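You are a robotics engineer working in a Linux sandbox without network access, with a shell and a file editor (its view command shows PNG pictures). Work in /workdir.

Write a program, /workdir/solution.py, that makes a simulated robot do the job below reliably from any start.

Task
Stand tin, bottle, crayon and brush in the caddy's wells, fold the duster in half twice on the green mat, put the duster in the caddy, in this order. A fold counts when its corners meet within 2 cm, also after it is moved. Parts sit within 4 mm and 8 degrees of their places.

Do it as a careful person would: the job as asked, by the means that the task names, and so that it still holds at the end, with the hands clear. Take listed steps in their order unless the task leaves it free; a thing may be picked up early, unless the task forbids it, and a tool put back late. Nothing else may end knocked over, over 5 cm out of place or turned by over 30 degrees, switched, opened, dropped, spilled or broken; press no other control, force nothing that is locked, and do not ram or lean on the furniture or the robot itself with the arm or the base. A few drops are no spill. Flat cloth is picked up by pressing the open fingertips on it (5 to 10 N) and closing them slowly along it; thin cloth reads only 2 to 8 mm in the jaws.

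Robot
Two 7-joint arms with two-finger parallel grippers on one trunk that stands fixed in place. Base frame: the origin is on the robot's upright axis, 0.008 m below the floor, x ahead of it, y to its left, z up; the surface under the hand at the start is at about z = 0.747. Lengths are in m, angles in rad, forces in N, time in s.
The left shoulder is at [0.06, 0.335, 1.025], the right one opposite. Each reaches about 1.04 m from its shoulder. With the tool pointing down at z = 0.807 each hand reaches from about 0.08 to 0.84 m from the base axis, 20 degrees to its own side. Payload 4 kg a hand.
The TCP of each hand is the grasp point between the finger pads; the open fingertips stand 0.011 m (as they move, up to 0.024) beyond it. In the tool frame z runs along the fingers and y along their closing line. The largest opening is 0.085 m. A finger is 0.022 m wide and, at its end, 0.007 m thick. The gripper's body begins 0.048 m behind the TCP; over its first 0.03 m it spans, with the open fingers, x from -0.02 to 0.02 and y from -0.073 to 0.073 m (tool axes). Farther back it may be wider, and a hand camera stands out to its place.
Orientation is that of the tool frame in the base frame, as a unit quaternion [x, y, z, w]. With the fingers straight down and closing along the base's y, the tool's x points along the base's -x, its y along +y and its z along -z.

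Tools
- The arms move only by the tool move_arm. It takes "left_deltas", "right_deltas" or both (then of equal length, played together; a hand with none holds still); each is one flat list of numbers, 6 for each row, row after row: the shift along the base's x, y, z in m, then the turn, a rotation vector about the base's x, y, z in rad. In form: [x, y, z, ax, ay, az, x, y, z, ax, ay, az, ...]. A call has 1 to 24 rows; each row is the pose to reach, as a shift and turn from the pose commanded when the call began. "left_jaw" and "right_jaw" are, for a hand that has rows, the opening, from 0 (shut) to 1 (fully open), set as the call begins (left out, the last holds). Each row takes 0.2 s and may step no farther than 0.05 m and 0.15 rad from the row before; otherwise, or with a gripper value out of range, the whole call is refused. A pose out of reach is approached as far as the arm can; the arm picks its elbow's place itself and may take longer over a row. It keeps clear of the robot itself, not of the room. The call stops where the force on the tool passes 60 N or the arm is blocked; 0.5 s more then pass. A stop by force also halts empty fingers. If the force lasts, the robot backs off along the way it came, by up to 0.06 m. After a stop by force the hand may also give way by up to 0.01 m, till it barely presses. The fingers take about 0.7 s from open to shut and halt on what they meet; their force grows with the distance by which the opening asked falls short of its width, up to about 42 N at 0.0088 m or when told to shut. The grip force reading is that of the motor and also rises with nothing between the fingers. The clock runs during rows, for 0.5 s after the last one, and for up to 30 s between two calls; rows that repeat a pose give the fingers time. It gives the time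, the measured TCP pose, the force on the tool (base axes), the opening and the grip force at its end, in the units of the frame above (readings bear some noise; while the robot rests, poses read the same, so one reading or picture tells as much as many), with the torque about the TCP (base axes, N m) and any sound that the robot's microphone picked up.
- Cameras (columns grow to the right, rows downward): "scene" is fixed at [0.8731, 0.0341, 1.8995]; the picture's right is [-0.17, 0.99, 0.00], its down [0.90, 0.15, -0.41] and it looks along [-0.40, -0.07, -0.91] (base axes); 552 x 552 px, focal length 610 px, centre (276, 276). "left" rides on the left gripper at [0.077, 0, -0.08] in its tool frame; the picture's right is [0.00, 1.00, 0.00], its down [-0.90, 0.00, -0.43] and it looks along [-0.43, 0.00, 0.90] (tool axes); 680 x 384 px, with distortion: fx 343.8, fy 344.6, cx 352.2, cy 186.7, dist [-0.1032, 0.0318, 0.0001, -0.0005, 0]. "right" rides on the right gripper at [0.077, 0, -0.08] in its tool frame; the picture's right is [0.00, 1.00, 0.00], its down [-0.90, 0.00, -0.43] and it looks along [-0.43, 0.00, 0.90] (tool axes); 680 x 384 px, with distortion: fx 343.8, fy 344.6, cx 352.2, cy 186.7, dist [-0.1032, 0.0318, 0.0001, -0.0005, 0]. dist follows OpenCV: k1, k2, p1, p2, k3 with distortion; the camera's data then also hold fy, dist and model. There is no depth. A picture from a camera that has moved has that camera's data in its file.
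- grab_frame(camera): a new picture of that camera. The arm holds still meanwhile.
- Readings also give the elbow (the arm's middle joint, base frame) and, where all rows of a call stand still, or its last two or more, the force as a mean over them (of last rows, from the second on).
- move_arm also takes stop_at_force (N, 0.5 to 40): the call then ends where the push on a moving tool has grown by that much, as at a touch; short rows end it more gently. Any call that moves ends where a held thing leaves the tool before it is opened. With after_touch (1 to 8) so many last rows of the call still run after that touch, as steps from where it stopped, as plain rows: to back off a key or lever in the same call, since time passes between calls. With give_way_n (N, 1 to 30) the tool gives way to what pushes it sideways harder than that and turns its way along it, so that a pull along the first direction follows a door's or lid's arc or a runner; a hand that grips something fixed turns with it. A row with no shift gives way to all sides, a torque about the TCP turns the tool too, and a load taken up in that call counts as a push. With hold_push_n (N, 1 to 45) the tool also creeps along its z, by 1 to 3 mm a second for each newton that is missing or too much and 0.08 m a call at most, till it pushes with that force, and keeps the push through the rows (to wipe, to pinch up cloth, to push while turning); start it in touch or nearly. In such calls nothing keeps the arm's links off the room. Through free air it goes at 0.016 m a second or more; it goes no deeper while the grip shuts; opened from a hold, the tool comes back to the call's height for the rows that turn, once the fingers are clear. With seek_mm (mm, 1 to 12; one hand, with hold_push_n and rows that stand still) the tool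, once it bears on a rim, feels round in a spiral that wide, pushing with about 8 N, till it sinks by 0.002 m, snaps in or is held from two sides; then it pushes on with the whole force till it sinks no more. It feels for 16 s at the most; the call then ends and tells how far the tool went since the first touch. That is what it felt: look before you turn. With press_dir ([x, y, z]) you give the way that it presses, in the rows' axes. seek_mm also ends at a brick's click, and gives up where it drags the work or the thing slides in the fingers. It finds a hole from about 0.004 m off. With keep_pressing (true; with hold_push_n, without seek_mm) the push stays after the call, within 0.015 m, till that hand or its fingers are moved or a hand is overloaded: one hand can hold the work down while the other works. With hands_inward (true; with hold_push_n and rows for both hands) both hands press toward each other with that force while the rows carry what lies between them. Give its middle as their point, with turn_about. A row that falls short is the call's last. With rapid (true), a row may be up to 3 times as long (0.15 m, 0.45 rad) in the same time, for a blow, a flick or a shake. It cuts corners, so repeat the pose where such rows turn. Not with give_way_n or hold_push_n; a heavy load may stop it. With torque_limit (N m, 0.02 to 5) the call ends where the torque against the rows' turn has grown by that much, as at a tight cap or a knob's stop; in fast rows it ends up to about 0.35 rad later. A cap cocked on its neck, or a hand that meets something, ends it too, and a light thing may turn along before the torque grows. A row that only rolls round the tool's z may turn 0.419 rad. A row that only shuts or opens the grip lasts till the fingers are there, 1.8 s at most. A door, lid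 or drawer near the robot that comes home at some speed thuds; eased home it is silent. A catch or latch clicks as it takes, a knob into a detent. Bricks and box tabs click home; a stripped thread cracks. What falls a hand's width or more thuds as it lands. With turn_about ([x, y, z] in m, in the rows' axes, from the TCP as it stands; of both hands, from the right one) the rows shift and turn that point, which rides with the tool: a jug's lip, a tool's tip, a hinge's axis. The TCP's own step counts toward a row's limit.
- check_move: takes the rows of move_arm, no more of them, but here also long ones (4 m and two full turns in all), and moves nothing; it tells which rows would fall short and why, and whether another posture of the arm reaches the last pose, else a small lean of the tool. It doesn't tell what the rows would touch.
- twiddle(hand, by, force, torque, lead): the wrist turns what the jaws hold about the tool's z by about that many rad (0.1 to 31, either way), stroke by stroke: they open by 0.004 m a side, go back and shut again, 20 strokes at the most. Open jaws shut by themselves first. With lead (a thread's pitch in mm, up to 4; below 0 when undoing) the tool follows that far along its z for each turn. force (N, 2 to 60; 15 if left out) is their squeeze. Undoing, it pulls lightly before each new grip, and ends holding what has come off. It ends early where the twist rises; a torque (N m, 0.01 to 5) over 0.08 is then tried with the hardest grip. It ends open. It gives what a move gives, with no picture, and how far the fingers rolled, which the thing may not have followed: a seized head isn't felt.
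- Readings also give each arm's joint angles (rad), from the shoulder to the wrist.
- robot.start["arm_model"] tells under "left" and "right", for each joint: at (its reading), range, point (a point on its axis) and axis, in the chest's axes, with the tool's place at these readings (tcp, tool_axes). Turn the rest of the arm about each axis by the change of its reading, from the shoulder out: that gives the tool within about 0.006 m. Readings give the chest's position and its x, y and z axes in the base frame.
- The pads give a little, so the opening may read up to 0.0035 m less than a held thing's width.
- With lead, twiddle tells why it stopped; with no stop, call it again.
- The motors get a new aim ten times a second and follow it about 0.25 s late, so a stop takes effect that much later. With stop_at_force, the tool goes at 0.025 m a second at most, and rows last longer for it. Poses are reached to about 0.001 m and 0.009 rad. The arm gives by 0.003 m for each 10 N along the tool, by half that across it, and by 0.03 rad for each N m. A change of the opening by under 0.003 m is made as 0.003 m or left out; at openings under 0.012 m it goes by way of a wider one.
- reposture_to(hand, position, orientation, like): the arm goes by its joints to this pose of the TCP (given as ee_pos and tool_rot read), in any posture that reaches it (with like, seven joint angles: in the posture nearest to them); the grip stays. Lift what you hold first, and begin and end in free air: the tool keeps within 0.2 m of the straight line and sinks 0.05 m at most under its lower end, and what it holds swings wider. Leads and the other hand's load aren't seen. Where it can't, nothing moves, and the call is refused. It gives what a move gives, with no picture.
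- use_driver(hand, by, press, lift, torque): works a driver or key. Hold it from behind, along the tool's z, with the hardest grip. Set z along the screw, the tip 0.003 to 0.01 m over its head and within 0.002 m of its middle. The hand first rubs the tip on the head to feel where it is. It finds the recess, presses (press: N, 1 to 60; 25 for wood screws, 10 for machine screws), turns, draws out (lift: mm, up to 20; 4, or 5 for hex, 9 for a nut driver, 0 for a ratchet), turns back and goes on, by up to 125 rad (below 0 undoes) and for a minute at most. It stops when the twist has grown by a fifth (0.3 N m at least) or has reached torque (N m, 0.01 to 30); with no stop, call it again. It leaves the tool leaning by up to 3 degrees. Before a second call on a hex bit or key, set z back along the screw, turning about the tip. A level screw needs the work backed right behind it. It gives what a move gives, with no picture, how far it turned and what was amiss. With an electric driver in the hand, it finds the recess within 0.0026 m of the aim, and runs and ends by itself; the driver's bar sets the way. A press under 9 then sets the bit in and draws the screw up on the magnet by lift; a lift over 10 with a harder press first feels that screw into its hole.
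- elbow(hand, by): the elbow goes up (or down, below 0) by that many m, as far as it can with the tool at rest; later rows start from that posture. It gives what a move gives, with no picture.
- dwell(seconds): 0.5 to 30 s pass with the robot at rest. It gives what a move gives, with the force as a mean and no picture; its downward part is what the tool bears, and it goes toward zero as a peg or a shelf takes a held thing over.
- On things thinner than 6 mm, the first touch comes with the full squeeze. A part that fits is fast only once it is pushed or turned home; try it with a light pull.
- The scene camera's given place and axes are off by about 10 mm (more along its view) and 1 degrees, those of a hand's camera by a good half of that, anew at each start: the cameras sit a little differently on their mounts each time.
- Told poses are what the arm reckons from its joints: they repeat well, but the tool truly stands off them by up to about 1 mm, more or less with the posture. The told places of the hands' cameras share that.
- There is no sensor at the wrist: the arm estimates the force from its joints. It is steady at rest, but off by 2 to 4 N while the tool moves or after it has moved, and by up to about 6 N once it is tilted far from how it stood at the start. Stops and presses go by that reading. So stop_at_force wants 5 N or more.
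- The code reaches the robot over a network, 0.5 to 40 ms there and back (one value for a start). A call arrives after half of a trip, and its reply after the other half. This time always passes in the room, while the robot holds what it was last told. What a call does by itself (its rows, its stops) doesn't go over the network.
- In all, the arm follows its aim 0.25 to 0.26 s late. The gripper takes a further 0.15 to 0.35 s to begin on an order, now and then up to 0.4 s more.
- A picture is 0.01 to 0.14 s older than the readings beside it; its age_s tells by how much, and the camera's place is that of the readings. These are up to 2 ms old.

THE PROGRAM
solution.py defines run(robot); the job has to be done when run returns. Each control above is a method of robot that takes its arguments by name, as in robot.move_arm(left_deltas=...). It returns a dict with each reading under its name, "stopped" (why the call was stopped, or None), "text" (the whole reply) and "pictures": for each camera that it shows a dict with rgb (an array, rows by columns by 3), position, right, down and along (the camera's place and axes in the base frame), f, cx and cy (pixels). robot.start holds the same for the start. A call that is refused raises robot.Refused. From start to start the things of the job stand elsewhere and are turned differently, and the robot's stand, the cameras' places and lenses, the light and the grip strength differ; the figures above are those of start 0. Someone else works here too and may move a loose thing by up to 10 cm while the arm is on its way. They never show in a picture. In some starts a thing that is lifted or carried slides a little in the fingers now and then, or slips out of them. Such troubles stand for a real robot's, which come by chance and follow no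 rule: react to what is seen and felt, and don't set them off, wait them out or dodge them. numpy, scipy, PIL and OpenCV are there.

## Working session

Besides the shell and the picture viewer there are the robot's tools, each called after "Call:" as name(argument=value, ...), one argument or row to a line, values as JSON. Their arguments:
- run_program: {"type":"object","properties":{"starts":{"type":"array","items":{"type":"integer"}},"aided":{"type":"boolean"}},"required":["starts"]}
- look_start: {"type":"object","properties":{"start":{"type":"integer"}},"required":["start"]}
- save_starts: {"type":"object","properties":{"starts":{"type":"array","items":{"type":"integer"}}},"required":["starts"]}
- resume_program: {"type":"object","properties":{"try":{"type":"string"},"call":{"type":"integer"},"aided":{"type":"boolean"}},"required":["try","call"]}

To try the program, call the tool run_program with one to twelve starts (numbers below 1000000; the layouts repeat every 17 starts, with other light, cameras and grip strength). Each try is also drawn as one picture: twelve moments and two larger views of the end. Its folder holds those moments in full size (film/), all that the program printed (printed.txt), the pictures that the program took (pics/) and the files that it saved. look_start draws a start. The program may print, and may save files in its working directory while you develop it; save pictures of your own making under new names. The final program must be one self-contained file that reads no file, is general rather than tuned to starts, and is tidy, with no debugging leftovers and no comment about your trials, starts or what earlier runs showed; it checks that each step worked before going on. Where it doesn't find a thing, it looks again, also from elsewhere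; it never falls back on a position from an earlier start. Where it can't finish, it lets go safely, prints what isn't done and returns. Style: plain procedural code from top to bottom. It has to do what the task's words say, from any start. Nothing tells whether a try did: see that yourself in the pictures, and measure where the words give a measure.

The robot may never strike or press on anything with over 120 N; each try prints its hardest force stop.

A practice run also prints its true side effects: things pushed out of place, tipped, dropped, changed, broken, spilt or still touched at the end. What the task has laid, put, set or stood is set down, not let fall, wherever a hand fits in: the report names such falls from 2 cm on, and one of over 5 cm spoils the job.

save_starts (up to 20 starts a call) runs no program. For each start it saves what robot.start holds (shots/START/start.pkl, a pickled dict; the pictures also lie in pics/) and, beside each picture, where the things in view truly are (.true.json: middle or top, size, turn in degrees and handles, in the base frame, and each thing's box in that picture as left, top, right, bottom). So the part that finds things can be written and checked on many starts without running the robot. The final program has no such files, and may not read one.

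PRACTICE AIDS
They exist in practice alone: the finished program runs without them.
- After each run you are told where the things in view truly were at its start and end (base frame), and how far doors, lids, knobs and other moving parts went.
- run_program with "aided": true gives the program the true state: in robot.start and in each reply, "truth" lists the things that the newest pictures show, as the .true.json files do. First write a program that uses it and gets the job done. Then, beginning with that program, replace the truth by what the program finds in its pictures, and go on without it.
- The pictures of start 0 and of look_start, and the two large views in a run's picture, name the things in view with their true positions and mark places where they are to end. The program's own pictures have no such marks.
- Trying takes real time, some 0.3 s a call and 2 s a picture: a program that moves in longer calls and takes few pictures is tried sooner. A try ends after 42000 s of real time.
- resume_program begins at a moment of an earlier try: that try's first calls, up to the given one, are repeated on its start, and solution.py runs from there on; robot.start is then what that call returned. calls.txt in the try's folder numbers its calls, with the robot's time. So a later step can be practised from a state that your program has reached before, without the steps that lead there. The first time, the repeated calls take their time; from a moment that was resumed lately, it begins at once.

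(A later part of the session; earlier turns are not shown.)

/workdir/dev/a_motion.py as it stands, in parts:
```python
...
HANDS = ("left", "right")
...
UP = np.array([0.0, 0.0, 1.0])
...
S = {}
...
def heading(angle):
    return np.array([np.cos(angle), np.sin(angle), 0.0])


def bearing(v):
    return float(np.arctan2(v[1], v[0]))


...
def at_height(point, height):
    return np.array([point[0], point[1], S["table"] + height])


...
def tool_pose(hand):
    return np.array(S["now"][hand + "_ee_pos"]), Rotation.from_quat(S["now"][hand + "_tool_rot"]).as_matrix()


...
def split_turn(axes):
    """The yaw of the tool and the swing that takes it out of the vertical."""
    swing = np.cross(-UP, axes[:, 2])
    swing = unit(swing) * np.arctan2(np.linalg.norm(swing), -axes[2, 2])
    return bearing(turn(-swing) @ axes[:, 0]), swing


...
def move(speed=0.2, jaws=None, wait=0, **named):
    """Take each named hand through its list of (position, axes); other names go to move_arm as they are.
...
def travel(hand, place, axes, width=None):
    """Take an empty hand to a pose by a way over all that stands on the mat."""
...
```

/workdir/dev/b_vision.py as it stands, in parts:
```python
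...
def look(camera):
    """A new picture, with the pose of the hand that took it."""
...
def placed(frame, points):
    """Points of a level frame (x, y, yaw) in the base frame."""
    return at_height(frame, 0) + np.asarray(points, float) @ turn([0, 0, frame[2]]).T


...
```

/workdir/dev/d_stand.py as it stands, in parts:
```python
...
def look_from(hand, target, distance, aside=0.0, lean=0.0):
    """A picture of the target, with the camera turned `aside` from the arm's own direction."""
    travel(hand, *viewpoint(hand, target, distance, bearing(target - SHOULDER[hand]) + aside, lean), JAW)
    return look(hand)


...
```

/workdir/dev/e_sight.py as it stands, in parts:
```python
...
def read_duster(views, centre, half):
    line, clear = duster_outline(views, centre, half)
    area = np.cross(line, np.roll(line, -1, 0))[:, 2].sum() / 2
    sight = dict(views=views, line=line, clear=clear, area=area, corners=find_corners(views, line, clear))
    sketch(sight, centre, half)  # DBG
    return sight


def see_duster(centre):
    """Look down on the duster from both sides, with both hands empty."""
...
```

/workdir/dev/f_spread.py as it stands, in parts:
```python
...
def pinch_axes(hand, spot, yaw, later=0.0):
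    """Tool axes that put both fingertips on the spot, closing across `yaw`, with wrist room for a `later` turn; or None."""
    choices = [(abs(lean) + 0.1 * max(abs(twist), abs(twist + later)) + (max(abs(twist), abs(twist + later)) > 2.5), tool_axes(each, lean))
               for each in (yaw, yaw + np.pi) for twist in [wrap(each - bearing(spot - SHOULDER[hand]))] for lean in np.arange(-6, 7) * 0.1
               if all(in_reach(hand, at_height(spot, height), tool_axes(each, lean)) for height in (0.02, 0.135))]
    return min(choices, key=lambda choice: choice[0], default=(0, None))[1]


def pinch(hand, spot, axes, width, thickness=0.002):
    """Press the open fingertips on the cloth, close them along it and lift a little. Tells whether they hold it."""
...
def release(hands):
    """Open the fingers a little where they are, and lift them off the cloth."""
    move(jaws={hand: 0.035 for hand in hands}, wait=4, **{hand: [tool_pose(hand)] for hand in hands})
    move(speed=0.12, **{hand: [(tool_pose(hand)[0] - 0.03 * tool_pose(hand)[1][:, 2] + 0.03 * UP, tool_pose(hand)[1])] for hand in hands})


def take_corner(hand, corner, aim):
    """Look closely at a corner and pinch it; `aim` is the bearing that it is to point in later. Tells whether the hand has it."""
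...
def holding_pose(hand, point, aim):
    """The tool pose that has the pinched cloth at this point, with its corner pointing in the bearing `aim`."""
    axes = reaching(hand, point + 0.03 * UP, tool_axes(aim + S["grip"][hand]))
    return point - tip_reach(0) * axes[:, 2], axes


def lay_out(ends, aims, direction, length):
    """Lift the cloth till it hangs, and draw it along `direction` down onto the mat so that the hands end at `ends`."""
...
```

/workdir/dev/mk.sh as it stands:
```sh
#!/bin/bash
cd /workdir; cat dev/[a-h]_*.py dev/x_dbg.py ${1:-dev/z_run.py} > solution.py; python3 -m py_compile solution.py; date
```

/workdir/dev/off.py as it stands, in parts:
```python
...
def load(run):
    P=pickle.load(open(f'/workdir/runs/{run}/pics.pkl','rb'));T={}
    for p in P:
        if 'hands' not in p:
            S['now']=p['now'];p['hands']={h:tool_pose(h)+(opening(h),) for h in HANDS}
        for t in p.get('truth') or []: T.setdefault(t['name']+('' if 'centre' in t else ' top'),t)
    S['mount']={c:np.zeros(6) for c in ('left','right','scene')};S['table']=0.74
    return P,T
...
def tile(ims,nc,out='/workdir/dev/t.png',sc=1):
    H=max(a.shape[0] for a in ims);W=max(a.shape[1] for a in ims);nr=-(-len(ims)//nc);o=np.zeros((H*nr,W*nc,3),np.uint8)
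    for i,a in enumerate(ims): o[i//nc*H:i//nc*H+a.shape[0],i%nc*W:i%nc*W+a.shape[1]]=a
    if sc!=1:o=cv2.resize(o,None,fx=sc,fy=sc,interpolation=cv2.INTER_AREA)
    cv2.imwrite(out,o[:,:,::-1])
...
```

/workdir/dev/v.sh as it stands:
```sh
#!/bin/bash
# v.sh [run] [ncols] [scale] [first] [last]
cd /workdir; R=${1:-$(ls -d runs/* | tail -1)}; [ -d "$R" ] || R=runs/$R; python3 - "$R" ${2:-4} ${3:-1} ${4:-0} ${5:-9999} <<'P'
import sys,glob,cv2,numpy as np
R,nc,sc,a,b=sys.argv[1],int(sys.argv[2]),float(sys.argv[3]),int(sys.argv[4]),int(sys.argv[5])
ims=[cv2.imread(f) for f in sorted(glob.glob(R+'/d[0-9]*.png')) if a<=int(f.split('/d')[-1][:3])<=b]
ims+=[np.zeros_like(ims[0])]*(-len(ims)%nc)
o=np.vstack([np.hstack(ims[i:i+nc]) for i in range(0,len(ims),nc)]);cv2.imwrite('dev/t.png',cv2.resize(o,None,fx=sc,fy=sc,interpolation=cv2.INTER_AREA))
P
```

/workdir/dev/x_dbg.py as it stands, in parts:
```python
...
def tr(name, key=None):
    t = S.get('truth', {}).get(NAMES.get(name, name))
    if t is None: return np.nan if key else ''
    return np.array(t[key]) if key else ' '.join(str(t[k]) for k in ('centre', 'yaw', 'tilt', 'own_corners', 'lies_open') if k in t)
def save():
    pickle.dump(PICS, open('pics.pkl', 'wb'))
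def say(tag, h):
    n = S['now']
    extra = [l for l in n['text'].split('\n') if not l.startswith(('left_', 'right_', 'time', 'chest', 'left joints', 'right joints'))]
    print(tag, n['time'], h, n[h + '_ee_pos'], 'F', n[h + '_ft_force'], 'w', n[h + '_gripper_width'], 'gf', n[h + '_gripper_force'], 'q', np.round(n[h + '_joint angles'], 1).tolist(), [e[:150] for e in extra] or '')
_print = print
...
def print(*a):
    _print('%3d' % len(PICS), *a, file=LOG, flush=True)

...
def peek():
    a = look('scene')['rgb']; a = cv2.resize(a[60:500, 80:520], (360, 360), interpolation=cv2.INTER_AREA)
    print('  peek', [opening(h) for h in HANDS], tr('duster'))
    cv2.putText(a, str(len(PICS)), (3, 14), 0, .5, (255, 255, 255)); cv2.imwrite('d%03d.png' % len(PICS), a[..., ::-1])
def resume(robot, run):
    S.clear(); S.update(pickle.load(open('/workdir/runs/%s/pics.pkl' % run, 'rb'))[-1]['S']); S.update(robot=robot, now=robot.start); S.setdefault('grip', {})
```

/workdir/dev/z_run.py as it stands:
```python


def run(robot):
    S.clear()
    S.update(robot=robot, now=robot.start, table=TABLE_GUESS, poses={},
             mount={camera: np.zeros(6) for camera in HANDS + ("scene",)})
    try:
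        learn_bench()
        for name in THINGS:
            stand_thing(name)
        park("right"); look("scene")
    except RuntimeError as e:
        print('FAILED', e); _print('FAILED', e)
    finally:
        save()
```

```bash
cd /workdir; cut -c1-230 $(ls -d runs/* | tail -1)/log.txt; dev/v.sh "" 5 0.85
```

```text
  0 [0.51401064 0.16549351 0.04799655]
  2       corner [0.405 0.208] r 0.58 [89.   0.4  1.7  3. ] [0.07 0.11] d 1
  2   duster area 0.0202 [0.505, 0.291, 0.766] [[0.625, 0.296, 0.749], [0.527, 0.296, 0.748], [0.404, 0.207, 0.748], [0.499, 0.366, 0.748]] 0.24
  3       corner [0.405 0.207] r 0.54 [87.9  0.3  1.5  3.4] [0.07 0.12] d 2
  3   duster area 0.0157 [0.505, 0.291, 0.766] [[0.625, 0.296, 0.749], [0.527, 0.296, 0.748], [0.404, 0.207, 0.748], [0.499, 0.366, 0.748]] 0.24
  3    pressed 208.3 left [0.414, 0.2387, 0.7709] F [-1.2, 0.5, 6.8] w 0.0423 gf 0.4 q [0.0, 0.6, -0.3, 2.1, 0.4, 0.4, 1.1] 
  3    pinched left [0.414 0.238 0.748] 0.002
  4   peek [0.002, 0.0848] [0.372, -0.087, 0.994] [[0.393, -0.147, 0.795], [0.335, -0.072, 0.924], [0.393, -0.031, 1.171], [0.343, -0.029, 0.928]] 0.11
  4 True
  5   peek [0.002, 0.0848] [0.54, 0.2, 0.755] [[0.432, 0.013, 0.753], [0.525, 0.2, 0.75], [0.642, 0.403, 0.756], [0.52, 0.214, 0.748]] 0.45
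  6       corner [0.429 0.011] r 0.51 [82.7  0.3  2.4  1.1] [0.15 0.11] d 6
  6   duster area 0.0354 [0.54, 0.2, 0.755] [[0.432, 0.013, 0.753], [0.525, 0.2, 0.75], [0.642, 0.403, 0.756], [0.52, 0.214, 0.748]] 0.45
```

View /workdir/dev/t.png

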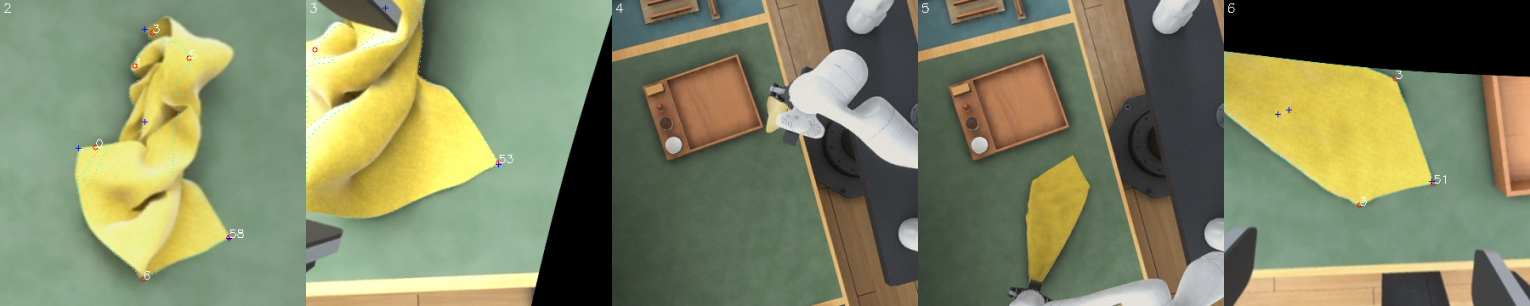

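```bash
cd /workdir/dev; tail -1 ../runs/012_start10/calls.txt; cat > y1.py <<'E'


def run(robot):
    resume(robot, '012_start10')
    try:
        W = S["work"]
        near = np.array([0.46, 0.06, 0.75])
        s = read_duster([look("right")], near, 0.2)
        A = tool_pose("left")[0]
        c = max(s["corners"], key=lambda c: np.linalg.norm(c["tip"] - A))
        along, other = c["sides"]
        spot = c["tip"] + 0.08 * along + 0.018 * np.cross(UP, along)
        axes = pinch_axes("right", spot, bearing(along) + np.pi / 2, 0.4)
        travel("right", at_height(spot, 0) - 0.135 * axes[:, 2], axes, 0.05)
        S["grip"]["right"] = split_turn(axes)[0] - bearing(spot - A)
        if pinch("right", spot, axes, 0.045):
            span = np.linalg.norm((spot - A)[:2]); print('span', span)
            ends = {"left": placed(W, [0.12, 0.05 + span / 2, 0]), "right": placed(W, [0.12, 0.05 - span / 2, 0])}
            print(lay_out(ends, {"left": W[2] + np.pi / 2 - 0.2, "right": W[2] - np.pi / 2}, heading(W[2]), 0.26))
            say('laid', 'right')
            release(["right"])
            peek()
            near = placed(W, [-0.08, 0.05, 0])
            s = read_duster([look_from("right", near, 0.28, -1.4)], near, 0.2)
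            c = min(s["corners"], key=lambda c: abs(np.linalg.norm((c["tip"] - A)[:2]) - 0.29) - 0.05 * c["rating"])
            if take_corner("right", c, W[2] - 0.75 * np.pi):
                span = np.linalg.norm((tool_pose("left")[0] - tool_pose("right")[0])[:2]); print('span', span)
                ends = {"left": placed(W, [-0.13, span / 2, 0]), "right": placed(W, [-0.13, -span / 2, 0])}
                print(lay_out(ends, {"left": W[2] + 0.75 * np.pi, "right": W[2] - 0.75 * np.pi}, -heading(W[2]), 0.29))
                say('laid', 'right')
                release(HANDS)
                see_duster(at_height(W, 0))
    except RuntimeError as e:
        print('FAILED', e); _print('FAILED', e)
    finally:
        save()
E
sed -i 's/            c = min(s\["corners"\]/            A = tool_pose("left")[0]\n&/' y1.py; ./mk.sh dev/y1.py
```

```text
127 233.4 s grab_frame
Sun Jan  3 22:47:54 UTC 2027
```

Call:
resume_program(
  try="012_start10",
  call=127,
  aided=true,
)

```text
start 10: the program ran to its end; ended at 297 s after 32 calls; force stops 0; side effects: none; picture: runs/013_start10/film.png
truly, at the start (base frame, m): caddy middle [0.585, -0.165, 0.76], turned -83.0 degrees; wax tin middle [0.332, 0.008, 0.762], turned -15.0 degrees; oil bottle middle [0.459, 0.056, 0.787], turned -118.0 degrees; filler crayon middle [0.383, -0.185, 0.78], turned -121.0 degrees; buffing brush middle [0.551, 0.037, 0.764], turned -135.0 degrees; duster middle [0.505, 0.291, 0.766], its own corners [[0.625, 0.296, 0.749], [0.527, 0.296, 0.748], [0.404, 0.207, 0.748], [0.499, 0.366, 0.748]], 24% lying open; green mat top [0.661, 0.054, 0.747], turned 92.0 degrees; caddy top [0.552, -0.169, 0.752], turned 97.0 degrees; scrap tray middle [0.427, 0.535, 0.758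], turned -88.0 degrees; short divider middle [0.617, -0.463, 0.763], turned -88.0 degrees; drawer pull middle [0.419, -0.501, 0.768], turned -88.0 degrees; short divider middle [0.619, -0.505, 0.763], turned -88.0 degrees; long divider middle [0.495, -0.523, 0.763], turned -88.0 degrees
truly, at the end (base frame, m): caddy middle [0.585, -0.165, 0.76], turned -83.0 degrees; wax tin middle [0.689, -0.072, 0.774], turned -37.0 degrees; oil bottle middle [0.696, -0.134, 0.799], turned -110.0 degrees; filler crayon middle [0.702, -0.184, 0.792], turned -83.0 degrees; buffing brush middle [0.71, -0.241, 0.776], turned 6.0 degrees; duster middle [0.495, 0.147, 0.75], its own corners [[0.631, -0.028, 0.748], [0.374, 0.035, 0.748], [0.347, 0.31, 0.75], [0.606, 0.254, 0.748]], 88% lying open; green mat top [0.661, 0.054, 0.747], turned 92.0 degrees; caddy top [0.552, -0.169, 0.752], turned 97.0 degrees; scrap tray middle [0.427, 0.535, 0.758], turned -88.0 degrees
```

```bash
cd /workdir; cut -c1-230 $(ls -d runs/* | tail -1)/log.txt; dev/v.sh "" 4 0.9
```

```text
  1       corner [0.429 0.011] r 0.57 [83.4  0.2  1.8  1.2] [0.15 0.11] d 6
  1   duster area 0.0331 [0.54, 0.2, 0.755] [[0.432, 0.013, 0.753], [0.525, 0.2, 0.75], [0.642, 0.403, 0.756], [0.52, 0.214, 0.748]] 0.45
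  1    pressed 241.6 right [0.5005, 0.0532, 0.7702] F [-0.2, -1.0, 6.9] w 0.0451 gf 1.1 q [0.3, 1.2, -1.0, 1.3, 1.0, 1.2, 0.5] 
  1    pinched right [0.5   0.053 0.748] 0.002
  1 span 0.3456334102635406
  2   peek [0.002, 0.002] [0.263, 0.187, 0.972] [[0.31, 0.017, 0.979], [0.257, 0.207, 0.824], [0.26, 0.409, 1.034], [0.264, 0.162, 0.867]] 0.17
  2 True
  2 laid 255.9 right [0.6402, 0.0487, 0.7802] F [0.9, -0.7, 0.8] w 0.002 gf 43.6 q [0.3, 1.4, -1.1, 0.6, 1.1, 1.5, 1.4] 
  3   peek [0.002, 0.0347] [0.569, 0.203, 0.751] [[0.619, 0.006, 0.748], [0.439, 0.216, 0.748], [0.619, 0.426, 0.757], [0.477, 0.172, 0.75]] 0.57
  4   duster area 0.0227 [0.569, 0.203, 0.751] [[0.619, 0.006, 0.748], [0.439, 0.216, 0.748], [0.619, 0.426, 0.757], [0.477, 0.172, 0.75]] 0.57
  5   duster area 0.0190 [0.569, 0.203, 0.751] [[0.619, 0.006, 0.748], [0.439, 0.216, 0.748], [0.619, 0.426, 0.757], [0.477, 0.172, 0.75]] 0.57
  5    pressed 270.5 right [0.4507, 0.2026, 0.7709] F [0.3, -0.5, 7.6] w 0.0423 gf 0.8 q [0.6, 1.3, -0.9, 0.9, 0.9, 1.3, -1.0] 
  5    pinched right [0.451 0.203 0.748] 0.002
  5 span 0.2569642192991079
  6   peek [0.002, 0.002] [0.792, 0.165, 0.966] [[0.812, 0.006, 0.824], [0.781, 0.042, 1.048], [0.739, 0.319, 1.054], [0.768, 0.295, 0.816]] 0.12
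  6 True
  6 laid 288.8 right [0.3909, 0.0311, 0.7802] F [0.3, 3.6, 0.4] w 0.002 gf 6.6 q [0.3, 1.0, -1.0, 1.7, 1.0, 1.0, -0.8] 
  8       corner [0.362 0.011] r 0.10 [106.9   0.6   4.3   8.1] [0.28 0.05] d 27
  8       corner [ 0.631 -0.029] r 0.65 [89.7  0.3  2.8  2.3] [0.28 0.29] d 1
  8   duster area 0.0863 [0.495, 0.147, 0.75] [[0.631, -0.028, 0.748], [0.374, 0.035, 0.748], [0.347, 0.31, 0.75], [0.606, 0.254, 0.748]] 0.88
```

View /workdir/dev/t.png

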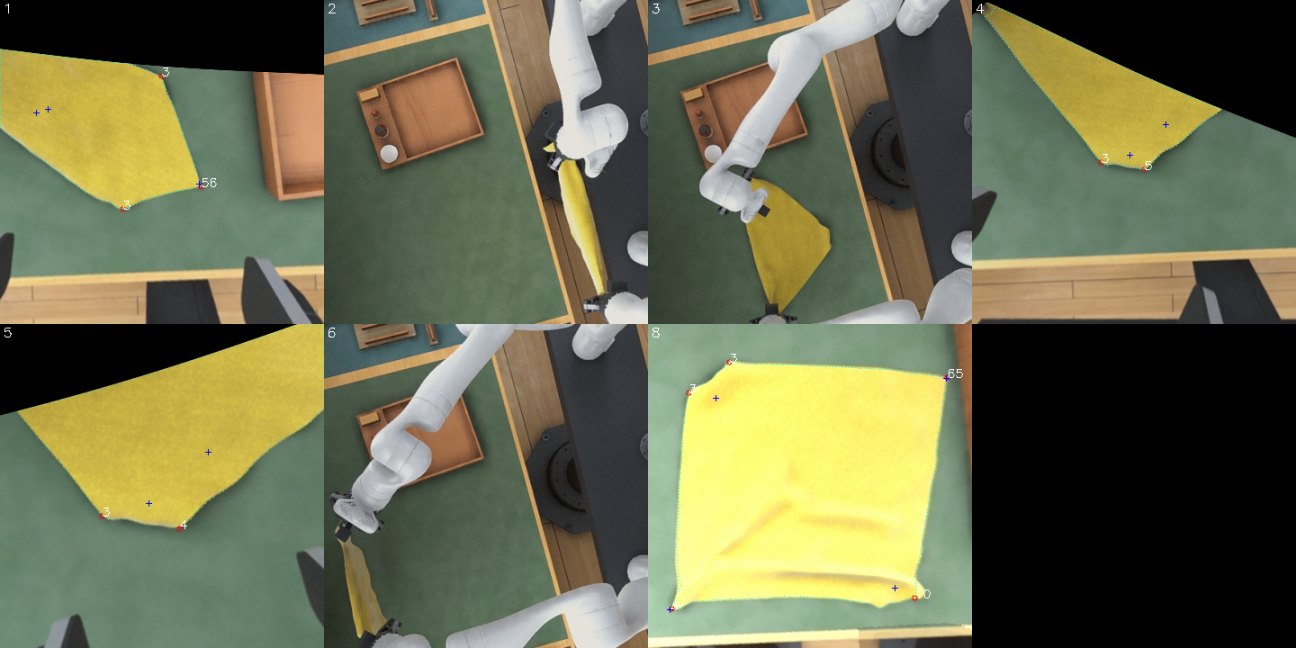

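```bash
cd /workdir/dev; grep " 288.8" ../runs/013_start10/calls.txt; cat > y1.py <<'E'


def corners_now(tag):
    peek(); c = tr('duster', 'own_corners')
    print(tag, 'sides', np.linalg.norm(c - np.roll(c, -1, 0), axis=1).round(3))
def run(robot):
    resume(robot, '013_start10')
    try:
        W = S["work"]; u = heading(W[2])
        base = {h: tool_pose(h) for h in HANDS}
        corners_now('start')
        for k in range(2):
            move(speed=0.1, wait=1, **{h: [(base[h][0] - 0.05 * (k + 1) * u, base[h][1])] for h in HANDS})
            corners_now('drag')
        aims = {"left": W[2] + 0.75 * np.pi, "right": W[2] - 0.75 * np.pi}
        def path(pts, **k):
            return move(**{h: [holding_pose(h, at_height(base[h][0] + a * u, z), aims[h]) for a, z in pts] for h in HANDS}, **k)
        L = 0.245
        path([(0.1, 0.2), (0.25, 0.29), (0.36, 0.29)], speed=0.15, wait=6); corners_now('hang')
        path([(0.36, L + 0.02), (0.26, L - 0.015), (0.18, L - 0.06), (0.03, 0.03), (0, 0.008)], speed=0.12, wait=1); corners_now('shallow')
        path([(0.1, 0.2), (0.25, 0.29), (0.22, 0.29)], speed=0.15, wait=8)
        path([(0.269, 0.29), (0.318, 0.29), (0.28, 0.26), (0.245, 0.226), (0.03, 0.03), (0, 0.008)], speed=0.249, wait=1); corners_now('swing')
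    except RuntimeError as e:
        print('FAILED', e); _print('FAILED', e)
    finally:
        save()
E
./mk.sh dev/y1.py
```

```text
153 288.8 s move_arm
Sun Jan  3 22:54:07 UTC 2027
```

Call:
resume_program(
  try="013_start10",
  call=153,
  aided=true,
)

```text
start 10: the program ran to its end; ended at 312 s after 13 calls; force stops 0; side effects: care cloth is still touched; picture: runs/014_start10/film.png
truly, at the start (base frame, m): caddy middle [0.585, -0.165, 0.76], turned -83.0 degrees; wax tin middle [0.332, 0.008, 0.762], turned -15.0 degrees; oil bottle middle [0.459, 0.056, 0.787], turned -118.0 degrees; filler crayon middle [0.383, -0.185, 0.78], turned -121.0 degrees; buffing brush middle [0.551, 0.037, 0.764], turned -135.0 degrees; duster middle [0.505, 0.291, 0.766], its own corners [[0.625, 0.296, 0.749], [0.527, 0.296, 0.748], [0.404, 0.207, 0.748], [0.499, 0.366, 0.748]], 24% lying open; green mat top [0.661, 0.054, 0.747], turned 92.0 degrees; caddy top [0.552, -0.169, 0.752], turned 97.0 degrees; scrap tray middle [0.427, 0.535, 0.758], turned -88.0 degrees; short divider middle [0.617, -0.463, 0.763], turned -88.0 degrees; drawer pull middle [0.419, -0.501, 0.768], turned -88.0 degrees; short divider middle [0.619, -0.505, 0.763], turned -88.0 degrees; long divider middle [0.495, -0.523, 0.763], turned -88.0 degrees
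truly, at the end (base frame, m): caddy middle [0.585, -0.165, 0.76], turned -83.0 degrees; wax tin middle [0.689, -0.072, 0.774], turned -37.0 degrees; oil bottle middle [0.696, -0.134, 0.799], turned -110.0 degrees; filler crayon middle [0.702, -0.184, 0.792], turned -83.0 degrees; buffing brush middle [0.71, -0.241, 0.776], turned 6.0 degrees; duster middle [0.499, 0.15, 0.751], its own corners [[0.634, -0.024, 0.748], [0.39, 0.028, 0.75], [0.349, 0.304, 0.758], [0.638, 0.278, 0.748]], 83% lying open; green mat top [0.661, 0.054, 0.747], turned 92.0 degrees; caddy top [0.552, -0.169, 0.752], turned 97.0 degrees; scrap tray middle [0.427, 0.535, 0.758], turned -88.0 degrees
```

```bash
cd /workdir; cut -c1-230 $(ls -d runs/* | tail -1)/log.txt; dev/v.sh "" 6 0.7
```

```text
  1   peek [0.002, 0.002] [0.497, 0.147, 0.751] [[0.631, -0.028, 0.748], [0.388, 0.027, 0.75], [0.349, 0.303, 0.758], [0.606, 0.254, 0.748]] 0.82
  1 start sides [0.249 0.279 0.262 0.283]
  2   peek [0.002, 0.002] [0.448, 0.144, 0.751] [[0.582, -0.03, 0.748], [0.338, 0.024, 0.75], [0.299, 0.3, 0.758], [0.562, 0.249, 0.748]] 0.83
  2 drag sides [0.25  0.279 0.268 0.28 ]
  2   !short [0.279 0.284 0.78 ] 291.3 left [0.2896, 0.285, 0.78] F [1.5, -6.3, -0.2] w 0.002 gf 43.7 q [0.2, 0.5, 0.0, 2.5, -0.1, 0.1, -2.5] ['left hand out of reach, approached as far as the arm can: row 3 (row 3: joint 4 at its
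  2   !short [0.291 0.027 0.78 ] 291.3 right [0.2911, 0.0264, 0.7805] F [1.1, 4.4, -0.8] w 0.002 gf 6.1 q [0.4, 0.9, -1.0, 1.9, 1.0, 0.9, -1.1] ['left hand out of reach, approached as far as the arm can: row 3 (row 3: joint 4 at i
  3   peek [0.002, 0.002] [0.402, 0.14, 0.751] [[0.53, -0.038, 0.748], [0.285, 0.015, 0.745], [0.26, 0.299, 0.758], [0.519, 0.245, 0.748]] 0.82
  3 drag sides [0.251 0.285 0.265 0.283]
  4   peek [0.002, 0.002] [0.764, 0.167, 0.937] [[0.766, 0.019, 0.792], [0.748, 0.036, 1.021], [0.708, 0.318, 1.033], [0.746, 0.294, 0.797]] 0.14
  4 hang sides [0.23  0.285 0.24  0.276]
  5   peek [0.002, 0.002] [0.499, 0.149, 0.751] [[0.634, -0.026, 0.748], [0.39, 0.027, 0.75], [0.35, 0.303, 0.758], [0.638, 0.276, 0.748]] 0.83
  5 shallow sides [0.25  0.279 0.289 0.302]
  6   peek [0.002, 0.002] [0.499, 0.15, 0.751] [[0.634, -0.024, 0.748], [0.39, 0.028, 0.75], [0.349, 0.304, 0.758], [0.638, 0.278, 0.748]] 0.83
  6 swing sides [0.249 0.279 0.29  0.302]
```

View /workdir/dev/t.png

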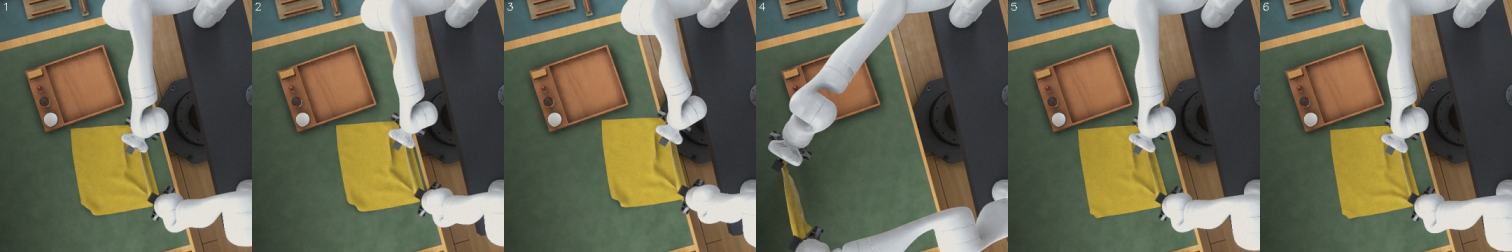

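```bash
cd /workdir; cat > dev/t5.py <<'E'
exec(open('/workdir/dev/off.py').read())
P,T=load('014_start10');ims=[]
for i in (0,4,5):
    ims.append(cv2.resize(P[i]['rgb'][270:460,190:400],None,fx=2.4,fy=2.4,interpolation=cv2.INTER_CUBIC))
tile(ims,3)
E
python3 dev/t5.py
```

```text
(no output)
```

View /workdir/dev/t.png

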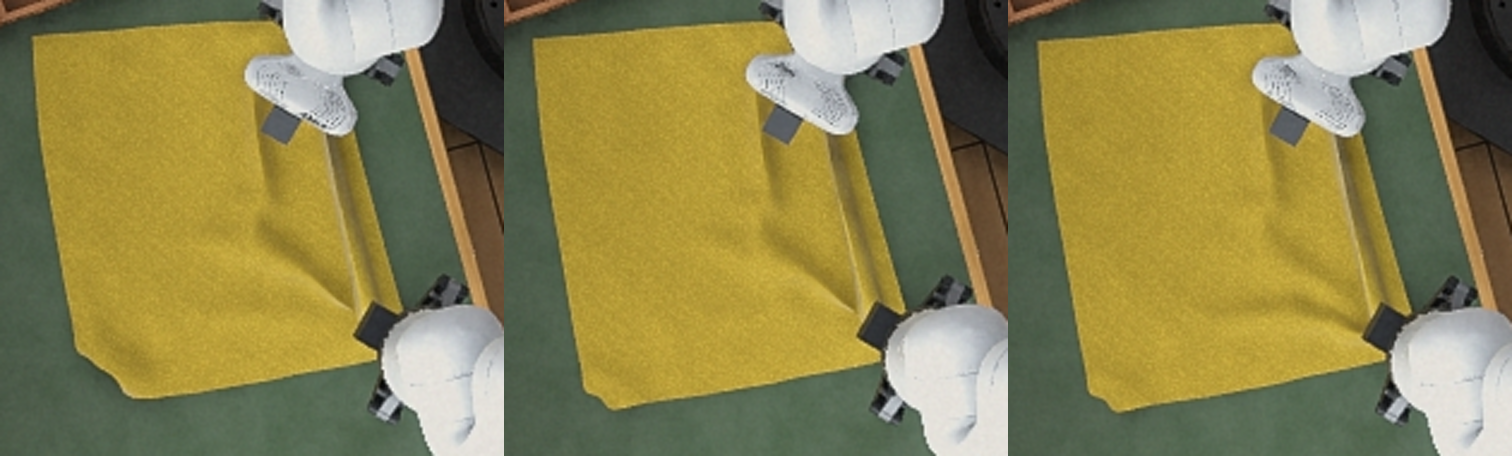

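```bash
cd /workdir/dev; cat > y1.py <<'E'


def corners_now(tag):
    peek(); c = tr('duster', 'own_corners')
    print(tag, 'sides', np.linalg.norm(c - np.roll(c, -1, 0), axis=1).round(3))
def run(robot):
    resume(robot, '013_start10')
    try:
        W = S["work"]; u = heading(W[2])
        base = {h: tool_pose(h) for h in HANDS}
        aims = {"left": W[2] + 0.75 * np.pi, "right": W[2] - 0.75 * np.pi}
        def path(pts, **k):
            return move(**{h: [holding_pose(h, at_height(base[h][0] + a * u, z), aims[h]) for a, z in pts] for h in HANDS}, **k)
        def shake(rows):
            d = [float(v) for a, z in rows + [(0, 0)] * 8 for v in np.r_[a * u + z * UP, 0, 0, 0]]
            t = S["now"]["time"]
            S["now"] = robot.move_arm(left_deltas=d, right_deltas=d, rapid=True); say('shake %.1f of %.1f' % (S["now"]["time"] - t, len(d) / 30 + .5), 'left')
        L = 0.27
        path([(0.1, 0.2), (0.2, 0.33), (0.15, 0.33)], speed=0.15, wait=6); corners_now('hang')
        shake([(0.05, 0), (-0.05, 0)] * 3); corners_now('small shake')
        shake([(0.074, 0), (-0.074, 0)] * 4); corners_now('big shake')
        shake([(0, 0.14), (0, 0)] * 4); corners_now('vertical shake')
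        path([(0.36, L + 0.03)], speed=0.15, wait=3)
        path([(0.26, L - 0.015), (0.18, L - 0.06), (0.03, 0.03), (0, 0.008)], speed=0.12, wait=1); corners_now('shallow')
    except RuntimeError as e:
        print('FAILED', e); _print('FAILED', e)
    finally:
        save()
E
./mk.sh dev/y1.py
```

```text
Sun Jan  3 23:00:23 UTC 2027
```

Call:
resume_program(
  try="013_start10",
  call=153,
  aided=true,
)

```text
start 10: the program ran to its end; ended at 313 s after 11 calls; force stops 0; side effects: care cloth is still touched; picture: runs/015_start10/film.png
truly, at the start (base frame, m): caddy middle [0.585, -0.165, 0.76], turned -83.0 degrees; wax tin middle [0.332, 0.008, 0.762], turned -15.0 degrees; oil bottle middle [0.459, 0.056, 0.787], turned -118.0 degrees; filler crayon middle [0.383, -0.185, 0.78], turned -121.0 degrees; buffing brush middle [0.551, 0.037, 0.764], turned -135.0 degrees; duster middle [0.505, 0.291, 0.766], its own corners [[0.625, 0.296, 0.749], [0.527, 0.296, 0.748], [0.404, 0.207, 0.748], [0.499, 0.366, 0.748]], 24% lying open; green mat top [0.661, 0.054, 0.747], turned 92.0 degrees; caddy top [0.552, -0.169, 0.752], turned 97.0 degrees; scrap tray middle [0.427, 0.535, 0.758], turned -88.0 degrees; short divider middle [0.617, -0.463, 0.763], turned -88.0 degrees; drawer pull middle [0.419, -0.501, 0.768], turned -88.0 degrees; short divider middle [0.619, -0.505, 0.763], turned -88.0 degrees; long divider middle [0.495, -0.523, 0.763], turned -88.0 degrees
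truly, at the end (base frame, m): caddy middle [0.585, -0.165, 0.76], turned -83.0 degrees; wax tin middle [0.689, -0.072, 0.774], turned -37.0 degrees; oil bottle middle [0.696, -0.134, 0.799], turned -110.0 degrees; filler crayon middle [0.702, -0.184, 0.792], turned -83.0 degrees; buffing brush middle [0.71, -0.241, 0.776], turned 6.0 degrees; duster middle [0.498, 0.153, 0.751], its own corners [[0.636, -0.018, 0.748], [0.393, 0.028, 0.749], [0.349, 0.306, 0.757], [0.596, 0.273, 0.748]], 82% lying open; green mat top [0.661, 0.054, 0.747], turned 92.0 degrees; caddy top [0.552, -0.169, 0.752], turned 97.0 degrees; scrap tray middle [0.427, 0.535, 0.758], turned -88.0 degrees
```

```bash
cd /workdir; cut -c1-230 $(ls -d runs/* | tail -1)/log.txt; dev/v.sh "" 5 0.85
```

```text
  1   peek [0.002, 0.002] [0.549, 0.156, 0.972] [[0.58, -0.006, 0.829], [0.534, 0.024, 1.065], [0.498, 0.308, 1.079], [0.513, 0.283, 0.837]] 0.13
  1 hang sides [0.242 0.287 0.244 0.297]
  1 shake 6.9 of 3.3 300.7 left [0.5271, 0.2951, 1.1009] F [-0.4, -4.2, 0.1] w 0.002 gf 44.2 q [0.2, 0.4, 0.2, 1.2, -0.1, 1.6, -2.4] 
  2   peek [0.002, 0.002] [0.554, 0.158, 0.972] [[0.538, 0.032, 0.823], [0.534, 0.026, 1.064], [0.498, 0.308, 1.079], [0.521, 0.281, 0.836]] 0.14
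  2 small shake sides [0.241 0.285 0.246 0.25 ]
  2 shake 1.6 of 3.7 302.3 left [0.6014, 0.298, 1.1008] F [-0.8, -3.1, 0.8] w 0.002 gf 43.8 q [0.2, 0.6, 0.2, 0.9, -0.1, 1.7, -2.4] ['right hand out of reach, approached as far as the arm can: row 1 (row 1: joint 4 at its end (1 i
  3   peek [0.002, 0.002] [0.624, 0.16, 0.971] [[0.617, 0.004, 0.825], [0.601, 0.028, 1.063], [0.572, 0.311, 1.079], [0.608, 0.291, 0.832]] 0.14
  3 big shake sides [0.24  0.285 0.25  0.287]
  3 shake 2.9 of 3.7 305.2 left [0.6014, 0.2958, 1.1877] F [0.9, -8.5, -3.6] w 0.002 gf 44.1 q [0.1, 0.7, -0.0, 0.4, -0.0, 2.0, -2.5] ['left hand out of reach, approached as far as the arm can: row 1 (row 1: joint 6 at its end (1 
  4   peek [0.002, 0.0028] [0.618, 0.193, 1.022] [[0.616, 0.088, 0.832], [0.604, 0.037, 1.066], [0.572, 0.309, 1.166], [0.638, 0.351, 0.93]] 0.12
  4 vertical shake sides [0.24  0.292 0.249 0.282]
  5   peek [0.002, 0.0025] [0.498, 0.153, 0.751] [[0.636, -0.018, 0.748], [0.393, 0.028, 0.749], [0.349, 0.306, 0.757], [0.596, 0.273, 0.748]] 0.82
  5 shallow sides [0.247 0.282 0.249 0.294]
```

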